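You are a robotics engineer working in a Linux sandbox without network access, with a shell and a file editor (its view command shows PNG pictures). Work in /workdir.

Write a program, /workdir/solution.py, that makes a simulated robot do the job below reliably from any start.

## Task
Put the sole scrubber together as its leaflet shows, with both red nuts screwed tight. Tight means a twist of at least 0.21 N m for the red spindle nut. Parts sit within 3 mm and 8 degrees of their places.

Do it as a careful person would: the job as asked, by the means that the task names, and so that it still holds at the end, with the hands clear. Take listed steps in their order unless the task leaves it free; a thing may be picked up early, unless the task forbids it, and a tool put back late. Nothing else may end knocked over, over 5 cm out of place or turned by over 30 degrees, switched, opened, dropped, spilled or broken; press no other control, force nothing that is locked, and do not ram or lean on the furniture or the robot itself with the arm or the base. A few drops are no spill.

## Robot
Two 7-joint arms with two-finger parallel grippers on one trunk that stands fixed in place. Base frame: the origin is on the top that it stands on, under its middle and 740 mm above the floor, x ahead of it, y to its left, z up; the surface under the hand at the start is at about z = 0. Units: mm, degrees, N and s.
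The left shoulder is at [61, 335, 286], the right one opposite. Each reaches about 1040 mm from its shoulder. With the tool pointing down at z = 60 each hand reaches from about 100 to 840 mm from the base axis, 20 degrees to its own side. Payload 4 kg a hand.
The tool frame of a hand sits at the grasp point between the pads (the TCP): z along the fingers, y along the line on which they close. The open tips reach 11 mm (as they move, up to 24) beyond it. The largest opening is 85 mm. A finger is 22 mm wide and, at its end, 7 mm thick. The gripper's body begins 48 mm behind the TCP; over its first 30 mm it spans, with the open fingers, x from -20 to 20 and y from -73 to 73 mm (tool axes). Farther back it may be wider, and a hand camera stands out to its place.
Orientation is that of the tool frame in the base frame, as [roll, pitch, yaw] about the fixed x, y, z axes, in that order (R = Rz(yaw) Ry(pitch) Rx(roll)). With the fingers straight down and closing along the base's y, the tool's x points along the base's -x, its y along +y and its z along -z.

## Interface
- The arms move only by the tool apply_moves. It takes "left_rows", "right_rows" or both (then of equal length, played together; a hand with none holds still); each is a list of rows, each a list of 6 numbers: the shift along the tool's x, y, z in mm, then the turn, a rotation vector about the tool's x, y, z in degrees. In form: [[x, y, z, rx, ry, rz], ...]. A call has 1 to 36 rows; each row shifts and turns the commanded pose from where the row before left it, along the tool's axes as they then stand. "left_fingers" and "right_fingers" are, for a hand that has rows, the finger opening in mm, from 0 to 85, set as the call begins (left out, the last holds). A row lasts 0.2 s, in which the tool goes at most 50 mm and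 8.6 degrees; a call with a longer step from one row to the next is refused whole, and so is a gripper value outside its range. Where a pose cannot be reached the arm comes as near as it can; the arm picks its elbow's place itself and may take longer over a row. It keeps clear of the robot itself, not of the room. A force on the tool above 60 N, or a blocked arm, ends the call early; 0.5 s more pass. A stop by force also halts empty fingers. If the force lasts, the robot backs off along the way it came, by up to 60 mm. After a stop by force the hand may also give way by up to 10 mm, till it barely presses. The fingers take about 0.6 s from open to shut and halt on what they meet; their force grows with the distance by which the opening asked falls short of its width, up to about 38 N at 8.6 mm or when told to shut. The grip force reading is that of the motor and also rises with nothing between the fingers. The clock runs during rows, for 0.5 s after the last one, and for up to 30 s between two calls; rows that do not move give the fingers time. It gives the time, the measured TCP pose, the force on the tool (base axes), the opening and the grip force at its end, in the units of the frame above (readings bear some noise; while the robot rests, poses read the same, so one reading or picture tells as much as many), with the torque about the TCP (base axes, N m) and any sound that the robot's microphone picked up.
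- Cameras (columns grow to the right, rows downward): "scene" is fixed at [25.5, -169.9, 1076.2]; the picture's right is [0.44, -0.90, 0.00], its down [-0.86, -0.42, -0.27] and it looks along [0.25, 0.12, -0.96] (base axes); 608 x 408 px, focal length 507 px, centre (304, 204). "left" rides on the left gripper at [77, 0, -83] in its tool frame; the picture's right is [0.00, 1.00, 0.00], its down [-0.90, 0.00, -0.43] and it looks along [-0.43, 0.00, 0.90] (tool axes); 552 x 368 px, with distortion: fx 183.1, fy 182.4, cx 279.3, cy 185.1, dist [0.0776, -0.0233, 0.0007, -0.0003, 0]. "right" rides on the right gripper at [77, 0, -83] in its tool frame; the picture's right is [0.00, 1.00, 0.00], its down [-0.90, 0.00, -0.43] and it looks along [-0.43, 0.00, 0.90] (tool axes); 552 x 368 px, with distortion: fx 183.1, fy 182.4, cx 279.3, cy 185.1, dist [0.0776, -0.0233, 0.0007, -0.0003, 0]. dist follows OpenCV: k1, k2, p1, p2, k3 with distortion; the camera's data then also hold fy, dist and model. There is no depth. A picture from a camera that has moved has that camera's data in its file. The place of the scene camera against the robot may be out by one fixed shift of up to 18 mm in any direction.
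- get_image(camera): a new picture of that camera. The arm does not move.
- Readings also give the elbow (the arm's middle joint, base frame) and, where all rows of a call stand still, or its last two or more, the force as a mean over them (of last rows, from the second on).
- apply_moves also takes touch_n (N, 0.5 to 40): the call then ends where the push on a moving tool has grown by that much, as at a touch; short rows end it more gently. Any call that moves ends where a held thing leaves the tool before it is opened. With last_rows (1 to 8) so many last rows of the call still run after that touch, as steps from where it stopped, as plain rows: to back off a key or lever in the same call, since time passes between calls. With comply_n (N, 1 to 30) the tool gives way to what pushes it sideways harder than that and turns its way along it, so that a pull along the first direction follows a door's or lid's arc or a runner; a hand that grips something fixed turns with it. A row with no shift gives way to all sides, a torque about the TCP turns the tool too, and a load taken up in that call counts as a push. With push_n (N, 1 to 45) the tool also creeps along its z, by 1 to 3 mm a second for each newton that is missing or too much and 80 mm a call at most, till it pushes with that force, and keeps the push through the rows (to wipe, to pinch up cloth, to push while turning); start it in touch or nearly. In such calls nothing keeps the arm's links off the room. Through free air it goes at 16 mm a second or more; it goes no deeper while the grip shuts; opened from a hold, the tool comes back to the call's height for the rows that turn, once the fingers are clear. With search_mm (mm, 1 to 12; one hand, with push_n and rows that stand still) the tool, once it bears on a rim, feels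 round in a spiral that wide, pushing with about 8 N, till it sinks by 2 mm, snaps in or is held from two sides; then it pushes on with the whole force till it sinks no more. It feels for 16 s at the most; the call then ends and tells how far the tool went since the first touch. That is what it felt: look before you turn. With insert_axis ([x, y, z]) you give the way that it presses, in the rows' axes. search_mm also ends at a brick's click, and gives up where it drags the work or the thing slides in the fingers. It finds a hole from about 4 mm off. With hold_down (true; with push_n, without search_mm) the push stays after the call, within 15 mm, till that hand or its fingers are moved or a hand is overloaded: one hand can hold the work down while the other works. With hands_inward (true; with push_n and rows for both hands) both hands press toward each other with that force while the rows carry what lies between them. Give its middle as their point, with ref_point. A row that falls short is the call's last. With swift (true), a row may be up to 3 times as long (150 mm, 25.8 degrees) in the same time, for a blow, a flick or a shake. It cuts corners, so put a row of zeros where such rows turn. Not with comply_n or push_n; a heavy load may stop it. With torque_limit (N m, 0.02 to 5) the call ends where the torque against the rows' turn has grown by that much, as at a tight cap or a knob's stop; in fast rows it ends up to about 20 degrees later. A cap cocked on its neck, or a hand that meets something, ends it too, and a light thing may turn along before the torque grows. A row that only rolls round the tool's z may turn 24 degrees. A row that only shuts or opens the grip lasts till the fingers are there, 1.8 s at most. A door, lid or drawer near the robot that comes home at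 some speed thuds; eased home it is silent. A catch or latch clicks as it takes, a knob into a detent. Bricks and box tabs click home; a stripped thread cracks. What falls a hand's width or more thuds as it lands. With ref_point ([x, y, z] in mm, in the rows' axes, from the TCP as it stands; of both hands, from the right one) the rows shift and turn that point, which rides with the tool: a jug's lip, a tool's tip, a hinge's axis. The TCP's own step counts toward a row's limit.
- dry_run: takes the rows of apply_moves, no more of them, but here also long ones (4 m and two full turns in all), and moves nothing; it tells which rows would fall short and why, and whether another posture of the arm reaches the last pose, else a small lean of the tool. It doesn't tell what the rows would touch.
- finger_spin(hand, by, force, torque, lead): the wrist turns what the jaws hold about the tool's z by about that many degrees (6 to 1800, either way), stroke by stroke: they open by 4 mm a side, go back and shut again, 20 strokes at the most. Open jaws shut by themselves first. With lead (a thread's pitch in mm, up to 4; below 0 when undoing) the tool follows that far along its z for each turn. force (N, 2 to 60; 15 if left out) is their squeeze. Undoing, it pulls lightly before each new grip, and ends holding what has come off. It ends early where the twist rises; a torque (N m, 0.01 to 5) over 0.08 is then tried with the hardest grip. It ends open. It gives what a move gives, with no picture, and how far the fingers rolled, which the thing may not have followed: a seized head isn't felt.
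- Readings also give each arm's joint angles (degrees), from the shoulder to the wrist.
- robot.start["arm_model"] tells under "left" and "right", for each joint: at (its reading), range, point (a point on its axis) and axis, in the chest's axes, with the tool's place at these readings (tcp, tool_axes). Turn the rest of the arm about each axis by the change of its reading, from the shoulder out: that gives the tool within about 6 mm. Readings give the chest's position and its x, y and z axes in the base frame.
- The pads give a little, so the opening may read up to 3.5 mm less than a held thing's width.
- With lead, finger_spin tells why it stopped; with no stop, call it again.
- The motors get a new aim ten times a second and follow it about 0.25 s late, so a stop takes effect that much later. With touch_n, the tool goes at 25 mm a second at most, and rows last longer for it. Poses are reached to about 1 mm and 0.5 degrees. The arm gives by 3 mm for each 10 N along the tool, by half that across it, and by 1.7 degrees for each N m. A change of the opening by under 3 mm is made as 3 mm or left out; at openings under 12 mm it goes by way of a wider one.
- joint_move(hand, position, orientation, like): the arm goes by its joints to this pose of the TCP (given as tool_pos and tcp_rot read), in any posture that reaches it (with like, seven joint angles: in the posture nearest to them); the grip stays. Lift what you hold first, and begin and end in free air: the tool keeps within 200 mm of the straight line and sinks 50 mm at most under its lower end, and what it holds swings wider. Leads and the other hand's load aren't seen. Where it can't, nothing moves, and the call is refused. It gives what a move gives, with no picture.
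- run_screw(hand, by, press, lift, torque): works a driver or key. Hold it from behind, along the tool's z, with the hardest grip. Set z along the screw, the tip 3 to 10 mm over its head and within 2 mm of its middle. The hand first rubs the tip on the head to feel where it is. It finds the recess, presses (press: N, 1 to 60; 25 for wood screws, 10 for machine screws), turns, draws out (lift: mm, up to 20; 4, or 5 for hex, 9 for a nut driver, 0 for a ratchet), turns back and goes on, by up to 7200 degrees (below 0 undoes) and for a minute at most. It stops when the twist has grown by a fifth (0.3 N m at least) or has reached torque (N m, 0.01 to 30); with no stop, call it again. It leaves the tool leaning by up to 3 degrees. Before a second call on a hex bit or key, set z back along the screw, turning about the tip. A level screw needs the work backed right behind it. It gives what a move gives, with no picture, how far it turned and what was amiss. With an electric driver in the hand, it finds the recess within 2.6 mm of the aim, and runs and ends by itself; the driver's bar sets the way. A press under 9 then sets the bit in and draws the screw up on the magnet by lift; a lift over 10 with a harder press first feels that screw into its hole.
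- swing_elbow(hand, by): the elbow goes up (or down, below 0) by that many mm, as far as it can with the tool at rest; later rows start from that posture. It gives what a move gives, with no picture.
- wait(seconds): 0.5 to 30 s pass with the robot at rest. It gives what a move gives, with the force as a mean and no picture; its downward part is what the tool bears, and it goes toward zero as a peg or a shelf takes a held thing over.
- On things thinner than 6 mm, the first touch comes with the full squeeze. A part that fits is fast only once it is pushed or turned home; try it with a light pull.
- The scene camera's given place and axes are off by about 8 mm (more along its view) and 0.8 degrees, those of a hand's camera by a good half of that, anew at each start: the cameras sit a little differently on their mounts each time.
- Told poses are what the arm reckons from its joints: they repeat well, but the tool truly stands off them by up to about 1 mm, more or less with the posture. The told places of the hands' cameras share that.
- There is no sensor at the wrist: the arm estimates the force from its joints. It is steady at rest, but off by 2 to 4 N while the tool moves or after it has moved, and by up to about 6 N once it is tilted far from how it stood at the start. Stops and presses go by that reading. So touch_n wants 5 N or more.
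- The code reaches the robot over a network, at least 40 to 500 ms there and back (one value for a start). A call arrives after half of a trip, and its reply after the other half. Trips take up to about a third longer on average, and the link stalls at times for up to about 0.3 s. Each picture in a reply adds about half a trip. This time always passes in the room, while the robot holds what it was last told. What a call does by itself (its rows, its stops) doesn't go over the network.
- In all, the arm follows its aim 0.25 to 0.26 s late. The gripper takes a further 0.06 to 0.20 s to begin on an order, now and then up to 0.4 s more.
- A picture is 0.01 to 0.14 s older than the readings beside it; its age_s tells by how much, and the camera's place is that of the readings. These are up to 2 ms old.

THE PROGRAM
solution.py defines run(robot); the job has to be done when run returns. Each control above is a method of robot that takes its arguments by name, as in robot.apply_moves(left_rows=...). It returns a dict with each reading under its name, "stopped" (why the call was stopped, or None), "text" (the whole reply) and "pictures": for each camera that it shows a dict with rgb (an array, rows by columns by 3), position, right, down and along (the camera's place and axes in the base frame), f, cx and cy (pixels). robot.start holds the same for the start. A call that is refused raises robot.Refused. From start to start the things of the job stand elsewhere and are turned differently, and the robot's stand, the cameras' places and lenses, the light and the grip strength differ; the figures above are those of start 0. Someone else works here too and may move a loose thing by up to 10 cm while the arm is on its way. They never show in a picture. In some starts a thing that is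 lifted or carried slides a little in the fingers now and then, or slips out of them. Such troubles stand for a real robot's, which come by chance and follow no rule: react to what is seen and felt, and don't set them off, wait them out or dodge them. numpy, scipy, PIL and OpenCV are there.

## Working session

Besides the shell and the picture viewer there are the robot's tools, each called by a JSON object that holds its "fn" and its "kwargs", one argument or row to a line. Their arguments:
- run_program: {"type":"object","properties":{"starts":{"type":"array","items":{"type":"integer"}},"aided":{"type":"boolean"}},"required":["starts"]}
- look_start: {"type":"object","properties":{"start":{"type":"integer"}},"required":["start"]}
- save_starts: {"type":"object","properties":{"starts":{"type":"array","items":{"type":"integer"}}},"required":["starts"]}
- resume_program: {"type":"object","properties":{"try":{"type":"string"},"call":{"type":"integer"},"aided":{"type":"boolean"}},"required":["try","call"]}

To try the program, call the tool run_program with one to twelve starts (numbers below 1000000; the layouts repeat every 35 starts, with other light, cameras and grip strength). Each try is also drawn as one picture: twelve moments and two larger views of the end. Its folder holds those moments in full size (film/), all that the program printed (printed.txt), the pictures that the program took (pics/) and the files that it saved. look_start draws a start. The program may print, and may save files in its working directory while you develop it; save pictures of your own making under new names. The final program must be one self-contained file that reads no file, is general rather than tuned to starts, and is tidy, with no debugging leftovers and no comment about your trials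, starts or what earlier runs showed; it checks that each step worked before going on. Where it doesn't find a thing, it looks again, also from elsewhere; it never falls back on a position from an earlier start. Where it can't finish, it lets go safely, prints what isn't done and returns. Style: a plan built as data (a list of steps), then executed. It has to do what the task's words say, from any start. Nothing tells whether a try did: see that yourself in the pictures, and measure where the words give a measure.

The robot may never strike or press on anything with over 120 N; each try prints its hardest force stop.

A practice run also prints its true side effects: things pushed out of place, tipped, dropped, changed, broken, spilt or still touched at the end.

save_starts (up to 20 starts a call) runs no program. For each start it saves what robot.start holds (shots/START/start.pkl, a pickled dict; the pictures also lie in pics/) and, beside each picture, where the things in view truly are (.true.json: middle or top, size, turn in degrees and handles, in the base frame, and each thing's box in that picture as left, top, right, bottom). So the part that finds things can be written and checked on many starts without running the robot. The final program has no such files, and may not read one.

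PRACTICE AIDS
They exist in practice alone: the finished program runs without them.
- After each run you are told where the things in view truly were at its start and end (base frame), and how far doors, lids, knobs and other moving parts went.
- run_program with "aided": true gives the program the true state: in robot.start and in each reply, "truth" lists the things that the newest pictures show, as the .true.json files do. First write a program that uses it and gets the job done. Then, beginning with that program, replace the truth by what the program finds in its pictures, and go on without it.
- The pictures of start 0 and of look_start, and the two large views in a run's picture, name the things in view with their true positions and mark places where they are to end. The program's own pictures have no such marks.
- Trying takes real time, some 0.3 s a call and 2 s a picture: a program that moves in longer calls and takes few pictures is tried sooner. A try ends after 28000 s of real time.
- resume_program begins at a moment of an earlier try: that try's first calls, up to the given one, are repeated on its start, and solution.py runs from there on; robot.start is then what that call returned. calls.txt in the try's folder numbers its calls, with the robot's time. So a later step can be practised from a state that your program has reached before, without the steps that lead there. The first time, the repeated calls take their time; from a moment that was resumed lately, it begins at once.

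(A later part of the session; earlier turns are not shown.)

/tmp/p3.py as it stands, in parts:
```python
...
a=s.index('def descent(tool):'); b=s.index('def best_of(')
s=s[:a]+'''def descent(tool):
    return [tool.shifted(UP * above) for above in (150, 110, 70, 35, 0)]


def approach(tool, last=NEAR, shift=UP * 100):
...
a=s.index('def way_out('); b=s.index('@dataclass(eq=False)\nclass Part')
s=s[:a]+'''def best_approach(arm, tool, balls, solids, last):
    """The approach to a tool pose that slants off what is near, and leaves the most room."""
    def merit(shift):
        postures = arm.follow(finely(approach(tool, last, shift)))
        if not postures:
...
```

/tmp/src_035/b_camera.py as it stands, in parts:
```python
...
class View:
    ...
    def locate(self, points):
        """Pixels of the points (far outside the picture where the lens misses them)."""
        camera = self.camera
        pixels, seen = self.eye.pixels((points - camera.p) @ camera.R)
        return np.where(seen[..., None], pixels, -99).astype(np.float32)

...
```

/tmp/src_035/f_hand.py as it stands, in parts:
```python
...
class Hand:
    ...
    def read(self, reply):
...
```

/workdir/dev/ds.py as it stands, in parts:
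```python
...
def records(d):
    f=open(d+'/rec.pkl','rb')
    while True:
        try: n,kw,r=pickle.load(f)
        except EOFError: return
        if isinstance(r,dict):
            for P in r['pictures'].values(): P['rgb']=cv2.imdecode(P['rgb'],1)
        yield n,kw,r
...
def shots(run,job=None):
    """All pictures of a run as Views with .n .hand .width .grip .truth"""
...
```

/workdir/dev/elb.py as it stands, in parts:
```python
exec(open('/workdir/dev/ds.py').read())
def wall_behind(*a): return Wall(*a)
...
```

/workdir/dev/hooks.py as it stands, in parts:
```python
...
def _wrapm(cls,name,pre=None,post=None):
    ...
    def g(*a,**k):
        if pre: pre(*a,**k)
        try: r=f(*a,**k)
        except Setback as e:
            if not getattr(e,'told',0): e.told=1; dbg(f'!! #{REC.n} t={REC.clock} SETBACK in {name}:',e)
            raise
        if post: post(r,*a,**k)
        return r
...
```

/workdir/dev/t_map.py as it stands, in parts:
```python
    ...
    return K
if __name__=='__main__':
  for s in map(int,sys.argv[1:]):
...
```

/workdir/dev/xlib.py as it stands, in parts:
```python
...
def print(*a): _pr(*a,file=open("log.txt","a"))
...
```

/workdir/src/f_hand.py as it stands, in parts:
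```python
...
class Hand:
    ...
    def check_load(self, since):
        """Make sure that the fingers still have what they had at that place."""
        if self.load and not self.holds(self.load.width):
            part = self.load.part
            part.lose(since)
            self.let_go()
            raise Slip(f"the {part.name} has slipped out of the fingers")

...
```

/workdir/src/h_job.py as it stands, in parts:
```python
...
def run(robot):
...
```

```bash
cd /workdir; for r in runs/0{2,3}*_start*; do case $r in runs/036*) continue;; esac; [ -f $r/log.txt ] || continue; if ! grep -q DROP $r/log.txt; then grep -E "slipped|  found" $r/log.txt | awk -v r=$r '/slipped/{s=$0; next} s!=""{print r, s, "|", $0; s=""}' | sed -E 's/runs\///; s/SETBACK in //; s/has slipped out of the fingers//; s/found .*truth/truth/; s/!! //' | cut -c1-170; fi; done | tail -60
```

```text
020_start18 #105 t=241.8 travel: the flange  | #119  truth ([204.0, 176.0, 5.0], 120.0, 180)
020_start2 #113 t=281.6 pick: the flange  | #125  truth ([215.0, 59.0, 5.0], -111.0, 0)
020_start8 #140 t=343.2 pick: the black ring  | #154  truth ([280.0, 150.0, 9.0], 177.0, 0)
020_start8 #328 t=799.9 pick: the flange  | #337  truth ([91.0, -483.0, 5.0], -159.0, 0)
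021_start39 #339 t=886.8 pick: the flange  | #360  truth ([352.0, -360.0, 5.0], -65.0, 0)
021_start48 #295 t=647.2 travel: the guard  | #316  truth ([287.0, -99.0, 7.0], -127.0, 99)
021_start48 #423 t=990.2 pick: the nut  | #452  truth ([196.0, -222.0, 7.0], -124.0, 0)
021_start8 #360 t=867.3 travel: the guard  | #379  truth ([364.0, -440.0, 7.0], 173.0, 99)
021_start8 #391 t=965.7 pick: the guard  | #410  truth ([367.0, -440.0, 7.0], 172.0, 99)
021_start9 #435 t=1144.7 travel: the nut  | #459  truth ([326.0, 228.0, 7.0], -39.0, 180)
027_start11 #78 t=156.9 pick: the flange  | #88  truth ([501.0, -231.0, 5.0], 171.0, 0)
027_start18 #322 t=753.5 travel: the flange  | #338  truth ([248.0, -124.0, 5.0], 112.0, 0)
027_start18 #578 t=1305.3 travel: the nut  | #592  truth ([258.0, -367.0, 7.0], 119.0, 0)
027_start2 #167 t=395.0 pick: the black ring  | #181  truth ([412.0, -267.0, 9.0], 76.0, 0)
027_start3 #165 t=377.0 pick: the brush  | #174  truth ([177.0, 11.0, 16.0], 25.0, 0)
027_start48 #74 t=156.5 travel: the flange  | #87  truth ([226.0, -32.0, 5.0], -54.0, 0)
027_start48 #321 t=706.5 pick: the guard  | #332  truth ([222.0, 6.0, 31.0], 111.0, 0)
027_start48 #347 t=775.4 pick: the guard  | #358  truth ([448.0, 259.0, 31.0], 6.0, 0)
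027_start48 #407 t=928.6 travel: the nut  | #434  truth ([194.0, -180.0, 7.0], -11.0, 180)
031_start48 #75 t=156.9 travel: the flange  | #98  truth ([376.0, -93.0, 60.0], -140.0, 164)
031_start48 #245 t=544.8 pick: the blue ring  | #258  truth ([564.0, 309.0, 9.0], 173.0, 0)
031_start6 #119 t=257.7 pick: the brush  | #140  truth ([122.0, 14.0, 25.0], 179.0, 98)
031_start6 #323 t=795.2 travel: the brush  | #333  truth ([246.0, -84.0, 16.0], 91.0, 0)
031_start8 #509 t=1174.5 pick: the nut  | #529  truth ([302.0, 25.0, 7.0], 144.0, 180)
031_start9 #271 t=608.6 travel: the flange  | #303  truth ([349.0, 111.0, 5.0], -82.0, 0)
033_start1 #121 t=280.9 pick: the brush  | #132  truth ([460.0, -280.0, 16.0], 156.0, 0)
033_start11 #330 t=669.4 insert: the flange  | #406  truth None
033_start11 #424 t=983.2 travel: the flange  | #476  truth ([483.0, -75.0, 55.0], -82.0, 180)
033_start11 #546 t=1314.4 set_down: the flange  | #559  truth ([239.0, 76.0, 5.0], 120.0, 180)
033_start3 #102 t=249.5 travel: the flange  | #113  truth ([400.0, 246.0, 5.0], -170.0, 0)
035_start11 #232 t=487.6 travel: the blue ring  | #275  truth ([215.0, -489.0, 27.0], -2.0, 94)
035_start13 #379 t=801.8 pick: the guard  | #398  truth ([449.0, 258.0, 31.0], 6.0, 0)
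035_start18 #385 t=867.5 pick: the flange  | #406  truth ([352.0, -419.0, 5.0], -166.0, 180)
035_start18 #469 t=1081.3 pick: the guard  | #501  truth ([227.0, 203.0, 7.0], 116.0, 99)
035_start36 #350 t=839.2 pick: the flange  | #370  truth ([217.0, -15.0, 5.0], 81.0, 0)
035_start36 #494 t=1179.7 travel: the guard  | #531  truth ([161.0, -149.0, 7.0], 179.0, 99)
035_start36 #574 t=1411.7 pick: the guard  | #606  truth ([259.0, -108.0, 45.0], 120.0, 90)
035_start37 #129 t=265.5 pick: the brush  | #150  truth ([231.0, -95.0, 16.0], 80.0, 0)
035_start37 #461 t=996.9 pick: the guard  | #485  truth ([270.0, 344.0, 31.0], -2.0, 0)
035_start46 #204 t=495.3 pick: the blue ring  | #224  truth ([546.0, 261.0, 9.0], 67.0, 0)
035_start6 #355 t=757.0 pick: the guard  | #378  truth ([334.0, 235.0, 31.0], 150.0, 0)
035_start6 #394 t=858.9 travel: the guard  | #432  truth ([206.0, -271.0, 7.0], 85.0, 99)
035_start8 #253 t=611.0 pick: the white ring  | #275  truth ([509.0, -463.0, 9.0], -36.0, 0)
```

```bash
cd /workdir; for r in runs/036*_start*; do grep -E "DROP|  found" $r/log.txt | awk -v r=$r '/DROP/{s=$0; next} s!=""{print r, s, "|", $0; s=""}' | sed -E 's/runs\/036_start//; s/found .*truth/truth/' | cut -c1-170; done
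```

```text
35 #104 DROP flange [381. 110. 193.] [77. -2.  0.] | #139  truth ([402.0, 112.0, 62.0], 146.0, 0)
35 #181 DROP brush [219. 139. 193.] [ 91. -76.   0.] | #217  truth ([228.0, 147.0, 25.0], -80.0, 98)
35 #390 DROP black ring [ 379. -229.  176.] [64. 84.  0.] | #413  truth ([412.0, -278.0, 9.0], -150.0, 180)
35 #454 DROP black ring [ 412. -276.  174.] [ 1. 49.  0.] | #476  truth ([394.0, -229.0, 9.0], -147.0, 180)
35 #519 DROP blue ring [465. 114. 185.] [  6. -36.   0.] | #553  truth ([522.0, 124.0, 33.0], 10.0, 56)
41 #76 DROP flange [390. -85. 197.] [-22.  20.   0.] | #97  truth ([293.0, -71.0, 5.0], -167.0, 0)
41 #321 DROP brush [343. -17. 207.] [47. -5.  0.] | #353  truth ([231.0, -37.0, 16.0], -95.0, 180)
41 #572 DROP blue ring [428. -99. 203.] [ 2. 45.  0.] | #604  truth ([424.0, -64.0, 92.0], -84.0, 178)
41 #848 DROP blue ring [282. 127. 174.] [86. -0.  0.] | #873  truth ([318.0, 106.0, 9.0], 37.0, 180)
41 #911 DROP white ring [525. 201. 180.] [ -8. -51.   0.] | #934  truth ([493.0, 242.0, 9.0], 152.0, 180)
41 #1004 DROP flange [293. -70. 175.] [ 51. -80.   0.] | #1026  truth ([208.0, -18.0, 5.0], -91.0, 180)
42 #76 DROP flange [ 406. -195.  203.] [85. -5.  0.] | #168  truth ([464.0, 290.0, 5.0], 86.0, 0)
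42 #234 DROP brush [242.  33. 192.] [ 71. -17.   0.] | #257  truth ([269.0, 17.0, 16.0], 87.0, 0)
42 #332 DROP black ring [ 490. -326.  186.] [-90.   7.   0.] | #355  truth ([482.0, -323.0, 9.0], 50.0, 0)
42 #398 DROP black ring [431. -32. 204.] [-58.  -6.   0.] | #419  truth ([309.0, -50.0, 9.0], 99.0, 0)
42 #457 DROP blue ring [ 333. -253.  188.] [20.  6.  0.] | #503  truth ([359.0, 210.0, 9.0], -108.0, 0)
44 #99 DROP flange [445. 215. 178.] [-17. -53.   0.] | #123  truth ([436.0, 191.0, 5.0], -136.0, 0)
44 #166 DROP brush [420. -66. 217.] [20. 34.  0.] | #199  truth ([409.0, -70.0, 70.0], 89.0, 6)
44 #395 DROP black ring [403.  70. 181.] [  2. -17.   0.] | #420  truth ([290.0, -3.0, 9.0], 52.0, 0)
44 #498 DROP blue ring [ 547. -339.  176.] [-15.  89.   0.] | #521  truth ([538.0, -303.0, 9.0], -122.0, 0)
44 #560 DROP blue ring [433.  38. 199.] [-40.  33.   0.] | #583  truth ([448.0, 119.0, 9.0], -71.0, 0)
44 #675 DROP flange [ 319. -410.  176.] [13. 29.  0.] | #698  truth ([313.0, -413.0, 5.0], 165.0, 0)
44 #908 DROP nut [251. 160. 179.] [ 95. -71.   0.] | #970  truth ([140.0, -143.0, 7.0], 40.0, 180)
45 #256 DROP blue ring [386. 191. 174.] [  2. -78.   0.] | #281  truth ([402.0, 193.0, 9.0], 89.0, 0)
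45 #319 DROP blue ring [422.  87. 198.] [116.   4.   0.] | #340  truth ([524.0, -9.0, 26.0], 41.0, 46)
47 #76 DROP flange [284.  -7. 175.] [ 25. -18.   0.] | #97  truth ([285.0, -29.0, 5.0], -89.0, 0)
47 #141 DROP flange [374.  77. 193.] [10. 42.  0.] | #164  truth ([294.0, 96.0, 5.0], 26.0, 180)
47 #201 DROP brush [ 406. -256.  188.] [ 8. 23.  0.] | #224  truth ([390.0, -228.0, 16.0], -138.0, 0)
47 #263 DROP black ring [365.  -8. 194.] [ 96. -74.   0.] | #349  truth ([25.0, 231.0, 9.0], 12.0, 0)
47 #480 DROP blue ring [ 504. -362.  177.] [-94.  68.   0.] | #502  truth ([507.0, -363.0, 9.0], -36.0, 0)
47 #579 DROP white ring [ 170. -113.  175.] [89. 31.  0.] | #603  truth ([173.0, -111.0, 9.0], 17.0, 0)
47 #670 DROP flange [336. -53. 186.] [-58.  61.   0.] | #691  truth ([321.0, -24.0, 5.0], 16.0, 0)
47 #734 DROP flange [319.   1. 179.] [56. 24.  0.] | #757  truth ([315.0, -3.0, 5.0], 16.0, 0)
47 #797 DROP guard [394.  72. 229.] [  5. -78.   0.] | #832  truth ([249.0, 99.0, 7.0], -53.0, 99)
49 #180 DROP brush [337. -54. 210.] [41. 30.  0.] | #204  truth ([73.0, -6.0, 16.0], -177.0, 0)
50 #76 DROP flange [ 220. -225.  178.] [17. 16.  0.] | #103  truth ([228.0, -224.0, 5.0], -127.0, 0)
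50 #141 DROP flange [260.  13. 176.] [45.  3.  0.] | #163  truth ([256.0, 8.0, 5.0], -25.0, 0)
50 #233 DROP brush [272. -78. 195.] [109.  17.   0.] | #254  truth ([307.0, -56.0, 16.0], 171.0, 0)
50 #295 DROP black ring [ 461. -223.  174.] [-9. 29.  0.] | #317  truth ([462.0, -216.0, 9.0], -98.0, 0)
50 #455 DROP white ring [480. 356. 232.] [ -7. -36.   0.] | #476  truth ([475.0, 343.0, 9.0], -143.0, 0)
50 #518 DROP flange [ 237. -219.  176.] [20. 10.  0.] | #545  truth ([242.0, -208.0, 5.0], -130.0, 0)
50 #588 DROP flange [344. -62. 192.] [32. 34.  0.] | #609  truth ([282.0, -55.0, 5.0], -170.0, 0)
50 #649 DROP guard [330. -47. 233.] [ 18. -39.   0.] | #681  truth ([191.0, -46.0, 7.0], 124.0, 99)
50 #990 DROP nut [319.   7. 182.] [ 46. -34.   0.] | #1013  truth ([337.0, -1.0, 8.0], -65.0, 7)
51 #76 DROP flange [185. -82. 179.] [36. 11.  0.] | #97  truth ([164.0, -107.0, 5.0], 127.0, 180)
51 #141 DROP flange [246. 118. 185.] [66. -7.  0.] | #167  truth ([229.0, 93.0, 5.0], -31.0, 180)
51 #208 DROP brush [ 353. -228.  188.] [32. 51.  0.] | #241  truth ([340.0, -181.0, 16.0], 40.0, 180)
51 #327 DROP black ring [453. 229. 174.] [ -3. -54.   0.] | #351  truth ([454.0, 225.0, 9.0], -51.0, 0)
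51 #393 DROP black ring [431. 151. 194.] [-16.  26.   0.] | #438  truth ([299.0, 270.0, 27.0], -83.0, 90)
52 #84 DROP flange [253.   5. 185.] [  9. -71.   0.] | #107  truth ([255.0, 16.0, 5.0], -149.0, 0)
52 #146 DROP flange [ 380. -113.  192.] [-7. 43.  0.] | #178  truth ([392.0, -113.0, 59.0], -174.0, 12)
52 #252 DROP black ring [313.  47. 183.] [ 62. -82.   0.] | #274  truth ([174.0, 48.0, 9.0], 112.0, 180)
52 #313 DROP black ring [268.  30. 188.] [ 44. -11.   0.] | #335  truth ([194.0, 72.0, 9.0], -12.0, 0)
52 #415 DROP blue ring [ 377. -378.  175.] [ 3. 60.  0.] | #437  truth ([383.0, -365.0, 9.0], 52.0, 0)
52 #503 DROP white ring [ 340. -203.  193.] [ 72. 105.   0.] | #559  truth ([200.0, -52.0, 9.0], 141.0, 180)
52 #605 DROP white ring [335. 209. 177.] [ 11. -51.   0.] | #631  truth ([343.0, 177.0, 9.0], -20.0, 0)
52 #859 DROP guard [ 252. -225.  227.] [123.  -9.   0.] | #896  truth ([206.0, -177.0, 7.0], -72.0, 99)
52 #993 DROP guard [421. 103. 255.] [  3. -56.   0.] | #1029  truth ([304.0, 135.0, 7.0], 173.0, 99)
52 #1130 DROP nut [162. -49. 180.] [ 40. -23.   0.] | #1165  truth ([120.0, -312.0, 15.0], 28.0, 90)
53 #79 DROP flange [ 325. -111.  195.] [  3. -21.   0.] | #105  truth ([272.0, -110.0, 5.0], -93.0, 180)
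53 #143 DROP flange [ 378. -303.  184.] [-9. 63.  0.] | #166  truth ([358.0, -293.0, 5.0], -21.0, 0)
53 #293 DROP black ring [338. -24. 192.] [ 82. -74.   0.] | #370  truth ([277.0, 357.0, 9.0], -82.0, 180)
53 #489 DROP blue ring [377. 161. 223.] [ -19. -107.    0.] | #513  truth ([368.0, 133.0, 9.0], -58.0, 0)
53 #617 DROP flange [256. -93. 175.] [25. -8.  0.] | #643  truth ([267.0, -96.0, 5.0], -98.0, 180)
53 #729 DROP guard [202. 243. 216.] [ 40. -69.   0.] | #765  truth ([266.0, 214.0, 7.0], 86.0, 99)
54 #79 DROP flange [ 284. -123.  190.] [ 35. -10.   0.] | #170  truth None
54 #262 DROP brush [265.  32. 201.] [ 81. -59.   0.] | #284  truth ([317.0, 28.0, 19.0], 14.0, 6)
54 #389 DROP black ring [349. -42. 190.] [ -0. -27.   0.] | #411  truth ([299.0, -88.0, 18.0], -151.0, 180)
54 #496 DROP black ring [296. -67. 174.] [24. 14.  0.] | #518  truth ([281.0, 24.0, 17.0], 177.0, 18)
54 #793 DROP blue ring [ 431. -166.  194.] [ 5. 95.  0.] | #826  truth ([521.0, -170.0, 53.0], -127.0, 149)
54 #932 DROP white ring [479. 120. 178.] [  1. -85.   0.] | #958  truth ([483.0, 66.0, 9.0], 74.0, 0)
54 #1003 DROP white ring [432. -30. 202.] [-18. -31.   0.] | #1102  truth None
```

```bash
cd /workdir; cat > /tmp/show.py <<'EOF'
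import sys; exec(open('/workdir/dev/ds.py').read())
def crops(run,place,n0,n1,size=60,zoom=4,maxn=6):
    job,V=shots(run); out=[]
    for v in V:
        if n0<=v.n<=n1:
            px=v.locate(np.array([[place]],float))[0,0]
            if 5<px[0]<547 and 5<px[1]<363:
                c=cv2.getRectSubPix(v.rgb,(size,size),(float(px[0]),float(px[1])))
                c=cv2.resize(c,None,fx=zoom,fy=zoom,interpolation=cv2.INTER_CUBIC)
                cv2.putText(c,f'{run[-2:]} {v.n}',(3,14),0,0.5,(255,0,255),1); out.append(c)
    out=out[:maxn]; out+=[np.zeros((size*zoom,size*zoom,3),np.uint8)]*(maxn-len(out))
    return np.hstack(out)
if __name__=='__main__':
    rows=[crops('036_start35',(522,124,33),866,901),crops('036_start45',(524,-9,26),560,585),crops('036_start51',(299,270,27),810,847),
      crops('036_start54',(469,-65,78),1003,1102),crops('036_start41',(239,-492,20),1440,1529),crops('036_start42',(520,-175,17),76,170)]
    cv2.imwrite('/workdir/viz/a.png',np.vstack(rows)[...,::-1])
EOF
python /tmp/show.py
```

```text
(no output)
```

View /workdir/viz/a.png

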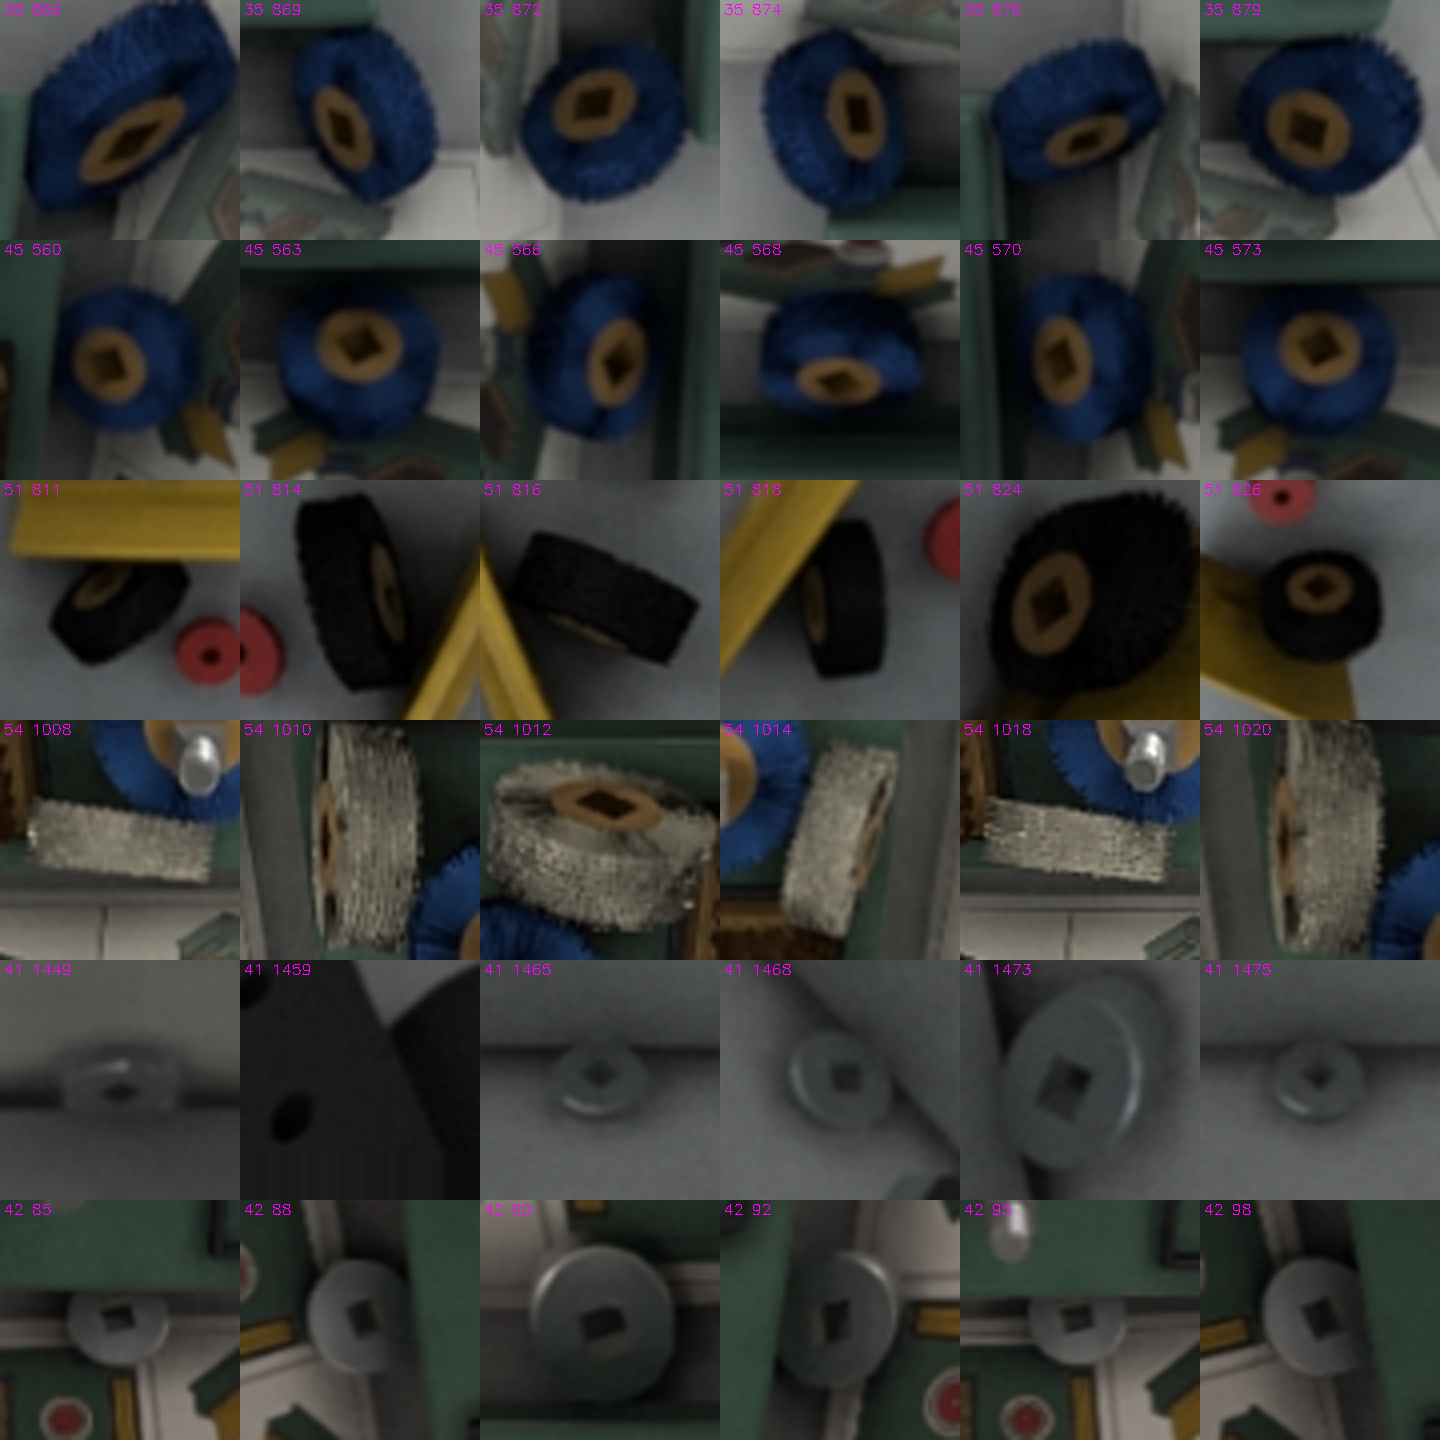

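```bash
cd /workdir; sed -n 1,45p runs/036_start52/log.txt | cut -c1-220; echo; sed -n 18,45p runs/036_start44/log.txt | cut -c1-220
```

```text
survey {'right': (array([377.55, -70.73,   0.  ]), np.float64(-0.03)), 'left': (array([378.16, -70.14,   0.  ]), np.float64(-0.11))} missing [] solids 8
== #64 t=127.8 mount flange -1
pick right [191.  82.   0.] up [0. 0. 1.] axis None yaw 250 lean 0 spare 16.0 gap 43.7
  held #80 [191.74  81.48] 40.6 w 39.5 in tool [-0.05  0.   25.2 ] truth ([192.0, 82.0, 5.0], -139.0, 0)
#84 DROP flange [253.   5. 185.] [  9. -71.   0.]
#85 t=194.4 apply_moves STOP None ['heard: thud']
!! #86 t=195.4 SETBACK in mount: the flange has slipped out of the fingers
== #86 t=195.4 mount flange -1
#86 look_round [ 377.51 -150.73   56.  ]
!! #97 NOT ON SEAT flange 4
#97 search flange [253.03   4.63 185.06]
#97 look_round [253.03   4.63 185.06]
#107  found (array([254.29,  15.54,   4.5 ]), array([0., 0., 1.]), array([0.86, 0.51, 0.  ])) truth ([255.0, 16.0, 5.0], -149.0, 0)
pick right [220. 246.   0.] up [0. 0. 1.] axis None yaw 255 lean 0 spare 16.0 gap 32.1
  held #118 [220.31 244.43] -33.0 w 40.1 in tool [ 0.16 -0.   25.1 ] truth ([220.0, 245.0, 5.0], 146.0, 0)
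  in: calls 5 foot 75.3 slid 0.2 seat [ 377.51 -150.73   56.  ] -90 truth ([378.0, -150.0, 61.0], 91.0, 0)
== #130 t=321.1 mount flange 1
pick right [ 384. -277.    0.] up [0. 0. 1.] axis None yaw 240 lean 0 spare 16.0 gap 16.7
  held #141 [ 384.84 -277.39] 36.7 w 40.1 in tool [ 0.52 -0.   24.9 ] truth ([385.0, -278.0, 5.0], -143.0, 0)
  route 2
#146 DROP flange [ 380. -113.  192.] [-7. 43.  0.]
#147 t=354.1 apply_moves STOP None ['heard: thud']
!! #148 t=355.3 SETBACK in mount: the flange has slipped out of the fingers
== #148 t=355.3 mount flange 1
#148 look_round [377.6    9.27  56.  ]
!! #158 NOT ON SEAT flange 4
#158 search flange [ 380.29 -113.09  192.24]
#158 look_round [ 380.29 -113.09  192.24]
#168 look_round [ 391.87 -114.21   51.14]
#178  found (array([ 392.16, -114.07,   56.47]), array([0., 0., 1.]), array([ 0.12, -0.99,  0.  ])) truth ([392.0, -113.0, 59.0], -174.0, 12)
pick right [ 264. -456.    0.] up [0. 0. 1.] axis None yaw 25 lean 20 spare 16.0 gap 30.2
  held #190 [ 264.61 -455.07] 40.6 w 39.5 in tool [-6.86  0.   25.6 ] truth ([265.0, -455.0, 5.0], 132.0, 0)
  slant [ 17.68  17.68 138.  ]
  in: calls 5 foot 74.5 slid 0.2 seat [377.6    9.27  56.  ] 180 truth ([378.0, 10.0, 61.0], -90.0, 0)
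== #203 t=526.6 mount brush 0
pick left [ 223. -133.    0.] up [0. 0. 1.] axis 1 yaw 85 lean 0 spare 16.0 gap 27.4
  held #217 [ 224.61 -132.95] 84.9 w 44.8 in tool [-0.28  0.   38.  ] truth ([225.0, -133.0, 16.0], -5.0, 0)
  in: calls 9 foot 47.6 slid 12.9 seat [378.16 -70.14  50.  ] 180 truth ([379.0, -70.0, 70.0], 91.0, 5)
== #233 t=597.7 mount black ring -1
pick right [282. 141.   0.] up [0. 0. 1.] axis None yaw 245 lean 0 spare 16.0 gap 21.6
  held #248 [281.86 140.93] 12.8 w 54.3 in tool [ 0.1 -0.  23.3] truth ([282.0, 141.0, 9.0], 102.0, 0)
#252 DROP black ring [313.  47. 183.] [ 62. -82.   0.]
#253 t=643.1 apply_moves STOP None ['heard: thud']
!! #254 t=644.1 SETBACK in mount: the black ring has slipped out of the fingers
== #254 t=644.1 mount black ring -1

#123  found (array([435.75, 191.69,   4.5 ]), array([0., 0., 1.]), array([0.72, 0.69, 0.  ])) truth ([436.0, 191.0, 5.0], -136.0, 0)
pick right [186. 232.   0.] up [0. 0. 1.] axis None yaw 255 lean 0 spare 16.0 gap 26.2
  slant [ 25.   0. 100.]
  held #139 [185.66 231.92] 31.0 w 40.0 in tool [-0.7  0.  25.4] truth ([185.0, 232.0, 5.0], -59.0, 0)
  slant [ 25.   0. 138.]
  in: calls 5 foot 75.6 slid -0.1 seat [428.46   9.65  56.  ] 0 truth ([428.0, 10.0, 61.0], -90.0, 0)
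== #151 t=367.5 mount brush 0
pick right [262.  31.   0.] up [0. 0. 1.] axis 1 yaw 185 lean 0 spare 16.0 gap 57.1
  held #161 [261.58  30.39] 5.0 w 44.8 in tool [ 0.29  0.   38.1 ] truth ([261.0, 30.0, 16.0], 95.0, 0)
  route 2
#166 DROP brush [420. -66. 217.] [20. 34.  0.]
!! #168 t=401.8 SETBACK in mount: the brush has slipped out of the fingers
== #168 t=401.8 mount brush 0
#168 look_round [428.16 -70.35  50.  ]
!! #179 NOT ON SEAT brush 4
#179 search brush [420.17 -65.79 216.67]
#179 look_round [420.17 -65.79 216.67]
#189 look_round [409.84 -69.84  55.62]
#199  found (array([409.51, -70.22,  62.33]), array([-0., -0.,  1.]), array([ 1.  , -0.01, -0.  ])) truth ([409.0, -70.0, 70.0], 89.0, 6)
pick right [410. -70.  46.] up [-0. -0.  1.] axis 1 yaw 359 lean 0 spare 16.0 gap -3.5
!! #210 t=540.0 SETBACK in take: the fingers did not close well on the brush
== #213 t=548.1 mount brush 0
#213 look_round [428.16 -70.35  50.  ]
!! #223 NOT ON SEAT brush 4
#223 search brush [409.42 -69.35  46.33]
#223 look_round [409.42 -69.35  46.33]
#233 look_round [409.24 -70.28  46.03]
#243  found (array([409.09, -69.99,  61.7 ]), array([-0., -0.,  1.]), array([-1.  ,  0.01, -0.  ])) truth ([409.0, -70.0, 70.0], 89.0, 6)
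```

```bash
cd /workdir; sed -n 160,200p runs/036_start47/log.txt | cut -c1-200; python dev/calls.py 036_start47 1165 1173 guard | cut -c1-250; grep -ho "slid [-0-9.]*" runs/03[35]_*/log.txt | awk '{print $2}' | sort -n | tail -25 | tr '\n' ' '
```

```text
  held #730 [321.81 -24.43] 15.1 w 39.1 in tool [ 0.06  0.   25.3 ] truth ([322.0, -24.0, 5.0], 16.0, 0)
  slant [-17.68  17.68 138.  ]
#734 DROP flange [319.   1. 179.] [56. 24.  0.]
#735 t=1856.8 apply_moves STOP None ['heard: thud']
!! #736 t=1857.8 SETBACK in mount: the flange has slipped out of the fingers
== #736 t=1857.8 mount flange 1
#736 look_round [428.87  59.08 119.  ]
!! #747 NOT ON SEAT flange 4
#747 search flange [319.16   1.02 178.59]
#747 look_round [319.16   1.02 178.59]
#757  found (array([315.02,  -3.37,   4.5 ]), array([0., 0., 1.]), array([0.96, 0.27, 0.  ])) truth ([315.0, -3.0, 5.0], 16.0, 0)
pick right [315.  -3.   0.] up [0. 0. 1.] axis None yaw 350 lean 0 spare 16.0 gap 17.4
  held #768 [315.1   -3.62] 15.5 w 40.0 in tool [-0.1  0.  25.1] truth ([315.0, -3.0, 5.0], 16.0, 0)
  in: calls 5 foot 118.7 slid 0.1 seat [428.87  59.08 119.  ] -90 truth ([428.0, 60.0, 124.0], -90.0, 0)
== #780 t=1979.8 mount guard -1
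pick left [366. 264.   0.] up [0. 0. 1.] axis 1 yaw 82 lean 0 spare 16.0 gap 36.5
  held #793 [365.85 264.23] 81.9 w 4.0 in tool [-0.53  0.   65.  ] truth ([366.0, 263.0, 31.0], -8.0, 0)
#797 DROP guard [394.  72. 229.] [  5. -78.   0.]
!! #799 t=2015.8 SETBACK in mount: the guard has slipped out of the fingers
== #799 t=2015.8 mount guard -1
#799 look_round [ 428.39 -155.92   50.  ]
!! #812 NOT ON SEAT guard 4
#812 search guard [394.39  71.74 228.75]
#812 look_round [394.39  71.74 228.75]
#822 look_round [268.17  73.7   11.1 ]
#832  found (array([250.4 ,  98.21,   6.79]), array([-0.  ,  0.99, -0.14]), array([-0.8 , -0.59, -0.  ])) truth ([249.0, 99.0, 7.0], -53.0, 99)
pick left [ 274. -264.    0.] up [0. 0. 1.] axis 1 yaw 107 lean 0 spare 16.0 gap 75.0
  held #847 [ 274.18 -263.22] 108.0 w 4.0 in tool [ 0.32 -0.   65.1 ] truth ([274.0, -263.0, 31.0], -162.0, 0)
  in: calls 5 foot 50.3 slid -0.4 seat [ 428.   -154.81   50.  ] 180 truth ([428.0, -155.0, 81.0], -90.0, 0)
== #859 t=2181.6 mount guard 1
pick right [269.  74.  11.] up [-0.   1.  -0.1] axis 2 yaw 216 lean -20 spare 16.0 gap 33.4
  held #873 [268.25  74.6 ] -143.4 w 62.0 in tool [ 6.6  29.93 19.63] truth ([250.0, 99.0, 7.0], -53.0, 99)
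#876 set_down
pick left [160. 183.  45.] up [-1.  0.  0.] axis 1 yaw 90 lean -30 spare 16.0 gap 53.0
  held #902 [160.3 184.1] 48.1 w 4.0 in tool [-34.52   0.    35.77] truth ([160.0, 153.0, 45.0], 179.0, 90)
#905 set_down
  route 2
pick left [ 160. -200.    0.] up [0. 0. 1.] axis 1 yaw 210 lean 0 spare 16.0 gap 34.6
  slant [ 25.   0. 100.]
  held #926 [ 159.81 -199.67] -149.2 w 4.0 in tool [ 0.37  0.   64.5 ] truth ([159.0, -200.0, 31.0], 121.0, 0)
  slant [ 25.   0. 138.]
1165 image right [([315.0, -75.0, 7.0], 0.0, 99)]
1166 t=3057.0 apply r 3 {'touch_n': 12, 'right_fingers': 78.0} p [305.6 -47.7  95.5] r [171.  30.  85.] w 78.4 g 0.0 F [-1.2  0.4  1. ]   [([315.0, -75.0, 7.0], 0.0, 99)]
1167 t=3058.6 apply r 1 {'touch_n': 12, 'right_fingers': 78.0} p [305.7 -47.4  70.6] r [171.  30.  85.] w 78.4 g 0.1 F [-1.7  1.4  1.4]   [([315.0, -75.0, 7.0], 0.0, 99)]
1168 image right [([315.0, -75.0, 7.0], 0.0, 99)]
1169 t=3062.0 apply r 10 {'touch_n': 8} p [310.4 -68.9  27.5] r [171.  30.  80.] w 78.1 g 0.0 F [-2.9  0.6  0.4]   [([315.0, -75.0, 7.0], 0.0, 99)]
1170 t=3063.9 apply r 1 {'right_fingers': 0.0} p [300.2 -66.3  29.2] r [172.  30.  81.] w 37.2 g 23.3 F [-21.5   1.5   7.7]   [([315.0, -77.0, 7.0], 0.0, 99)]
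1171 t=3066.3 apply r 1 {'right_fingers': 78.0} p [297.7 -65.6  31. ] r [172.  30.  81.] w 78.1 g 0.1 F [-1.8  1.  -0.5]   [([315.0, -76.0, 7.0], 0.0, 99)]
1172 t=3068.7 apply r 2 {'touch_n': 20} p [315.4 -49.5  69.1] r [170.  29.  84.] w 78.1 g 0.1 F [-0.2  0.  -1. ]   [([315.0, -76.0, 7.0], 0.0, 99)]
1173 t=3070.5 apply r 1 {'touch_n': 20} p [305.9 -47.3  96.1] r [171.  30.  85.] w 78.1 g 0.1 F [-1.7  0.2 -0.2]   [([315.0, -76.0, 7.0], 0.0, 99)]
0.8 0.8 0.8 0.8 0.8 0.8 0.8 0.9 0.9 0.9 0.9 0.9 0.9 0.9 0.9 0.9 1.0 1.1 1.1 1.1 1.1 1.9 6.3 7.0 7.3 
```

```bash
cd /workdir; cat dev/calls.py; python - <<'EOF'
exec(open('dev/ds.py').read())
for i,(n,kw,r) in enumerate(records('runs/036_start35')):
    if i==880 or (i>880 and n=='get_image'):
        for t in r.get('truth',[]):
            if 'blue' in t['name']: print(t)
        if n=='get_image': break
EOF
```

```text
import sys,pickle,numpy as np
np.set_printoptions(precision=1,suppress=True,linewidth=220)
d=sys.argv[1]; a=int(sys.argv[2]); b=int(sys.argv[3]); want=sys.argv[4:] 
last={}
def near(r,h):
    if h+'_tool_pos' in r: last[h]=np.array(r[h+'_tool_pos'])
    c=[t for t in r.get('truth',[]) if any(w in t['name'] for w in want)]
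    c=sorted(c,key=lambda t:np.linalg.norm(t['centre']-last.get(h,np.zeros(3))))[:1]
    return [(t['centre'],t['yaw'],t['tilt']) for t in c]
f=open(f'/workdir/runs/{d}/rec.pkl','rb'); n=0
while True:
    try: name,kw,r=pickle.load(f)
    except EOFError: break
    if a<=n<=b:
        h=kw.get('hand') or kw.get('camera') or ('left' if 'left_rows' in kw else 'right')
        if isinstance(r,str): print(n,name,h,'REFUSED',np.array(kw.get('position',[])),np.array(kw.get('like',[])))
        elif name=='dry_run': print(n,'dry_run',r['text'][:150])
        elif name=='get_image':
            print(n,'image',h,near(r,h))
        else:
            rows=kw.get(h+'_rows'); ex={k:v for k,v in kw.items() if not k.endswith('_rows') and k not in('hand','position','orientation','like')}
            print(n,f"t={r['clock']}",name[:5],h[0],len(rows) if rows else '',ex or '','p',np.array(r[h+'_tool_pos']),'r',np.array(r[h+'_tcp_rot']).round(),'w',r[h+'_width'],'g',r[h+'_grasp_force'],'F',np.array(r[h+'_force']),
                  ('q '+str(np.array(r[h+'_joint angles']).round())+(' goal '+str(np.array(kw['like']).round()) if r['stopped'] else '')) if name=='joint_move' else '',(r['stopped'] or '')[:70],near(r,h) or '')
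    n+=1
{'name': 'blue brush ring', 'centre': [522.0, 124.0, 33.0], 'size': [55.0, 55.0, 18.0], 'yaw': 10.0, 'tilt': 56, 'foot_top_z': [-2.0, 67.0]}
{'name': 'blue brush ring', 'centre': [428.0, -100.0, 92.0], 'size': [55.0, 55.0, 18.0], 'yaw': -90.0, 'tilt': 0, 'foot_top_z': [83.0, 101.0]}
{'name': 'blue brush ring', 'centre': [522.0, 124.0, 33.0], 'size': [55.0, 55.0, 18.0], 'yaw': 10.0, 'tilt': 56, 'foot_top_z': [-2.0, 67.0]}
{'name': 'blue brush ring', 'centre': [428.0, -100.0, 92.0], 'size': [55.0, 55.0, 18.0], 'yaw': -90.0, 'tilt': 0, 'foot_top_z': [83.0, 101.0]}
```

```bash
cd /workdir; sed -n 200,257p runs/036_start47/log.txt | grep -E "pick|found|held|set_down|DROP" | cut -c1-200; python - <<'EOF'
exec(open('/tmp/show.py').read().split("if __name__")[0])
rows=[crops('036_start47',(315,-76,7),1135,1168,size=120,zoom=2),crops('036_start47',(315,-76,7),1150,1168,size=120,zoom=2),crops('036_start49',(73,-6,16),180,204,size=120,zoom=2)]
cv2.imwrite('/workdir/viz/a.png',np.vstack(rows)[...,::-1])
EOF
```

```text
#930 t=2355.4 joint_move STOP stopped (left hand): the held thing left the tool; the commanded pose is now the measured one ['heard: thud']
#966  found (array([307.89, -76.12,   6.79]), array([-0.  ,  0.99, -0.14]), array([-0.11, -0.99, -0.  ])) truth ([309.0, -76.0, 7.0], -6.0, 99)
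pick left [338. -80.  11.] up [-0.   1.  -0.1] axis 2 yaw 83 lean -20 spare 16.0 gap -0.7
#1013  found (array([313.6 , -74.35,   6.79]), array([-0.  ,  0.99, -0.14]), array([ 0.01, -1.  , -0.  ])) truth ([315.0, -74.0, 7.0], 0.0, 99)
pick right [344. -74.  11.] up [-0.   1.  -0.1] axis 2 yaw 270 lean -30 spare 16.0 gap -7.3
#1063  found (array([313.97, -75.34,   6.79]), array([-0.  ,  0.99, -0.14]), array([-0.01, -1.  , -0.  ])) truth ([315.0, -75.0, 7.0], 0.0, 99)
pick left [345. -76.  11.] up [-0.   1.  -0.1] axis 2 yaw 90 lean -30 spare 8.0 gap -7.3
#1110  found (array([313.55, -75.33,   6.79]), array([-0.  ,  0.99, -0.14]), array([-0., -1., -0.])) truth ([315.0, -75.0, 7.0], 0.0, 99)
pick left [344. -75.  11.] up [-0.   1.  -0.1] axis 2 yaw 270 lean -30 spare 16.0 gap -7.9
pick left [344. -75.  11.] up [-0.   1.  -0.1] axis 2 yaw 90 lean -30 spare 16.0 gap -7.8
#1155  found (array([313.4 , -75.34,   6.79]), array([-0.  ,  0.99, -0.14]), array([-0., -1., -0.])) truth ([315.0, -75.0, 7.0], 0.0, 99)
pick right [344. -75.  11.] up [-0.   1.  -0.1] axis 2 yaw 270 lean -30 spare 16.0 gap -7.3
```

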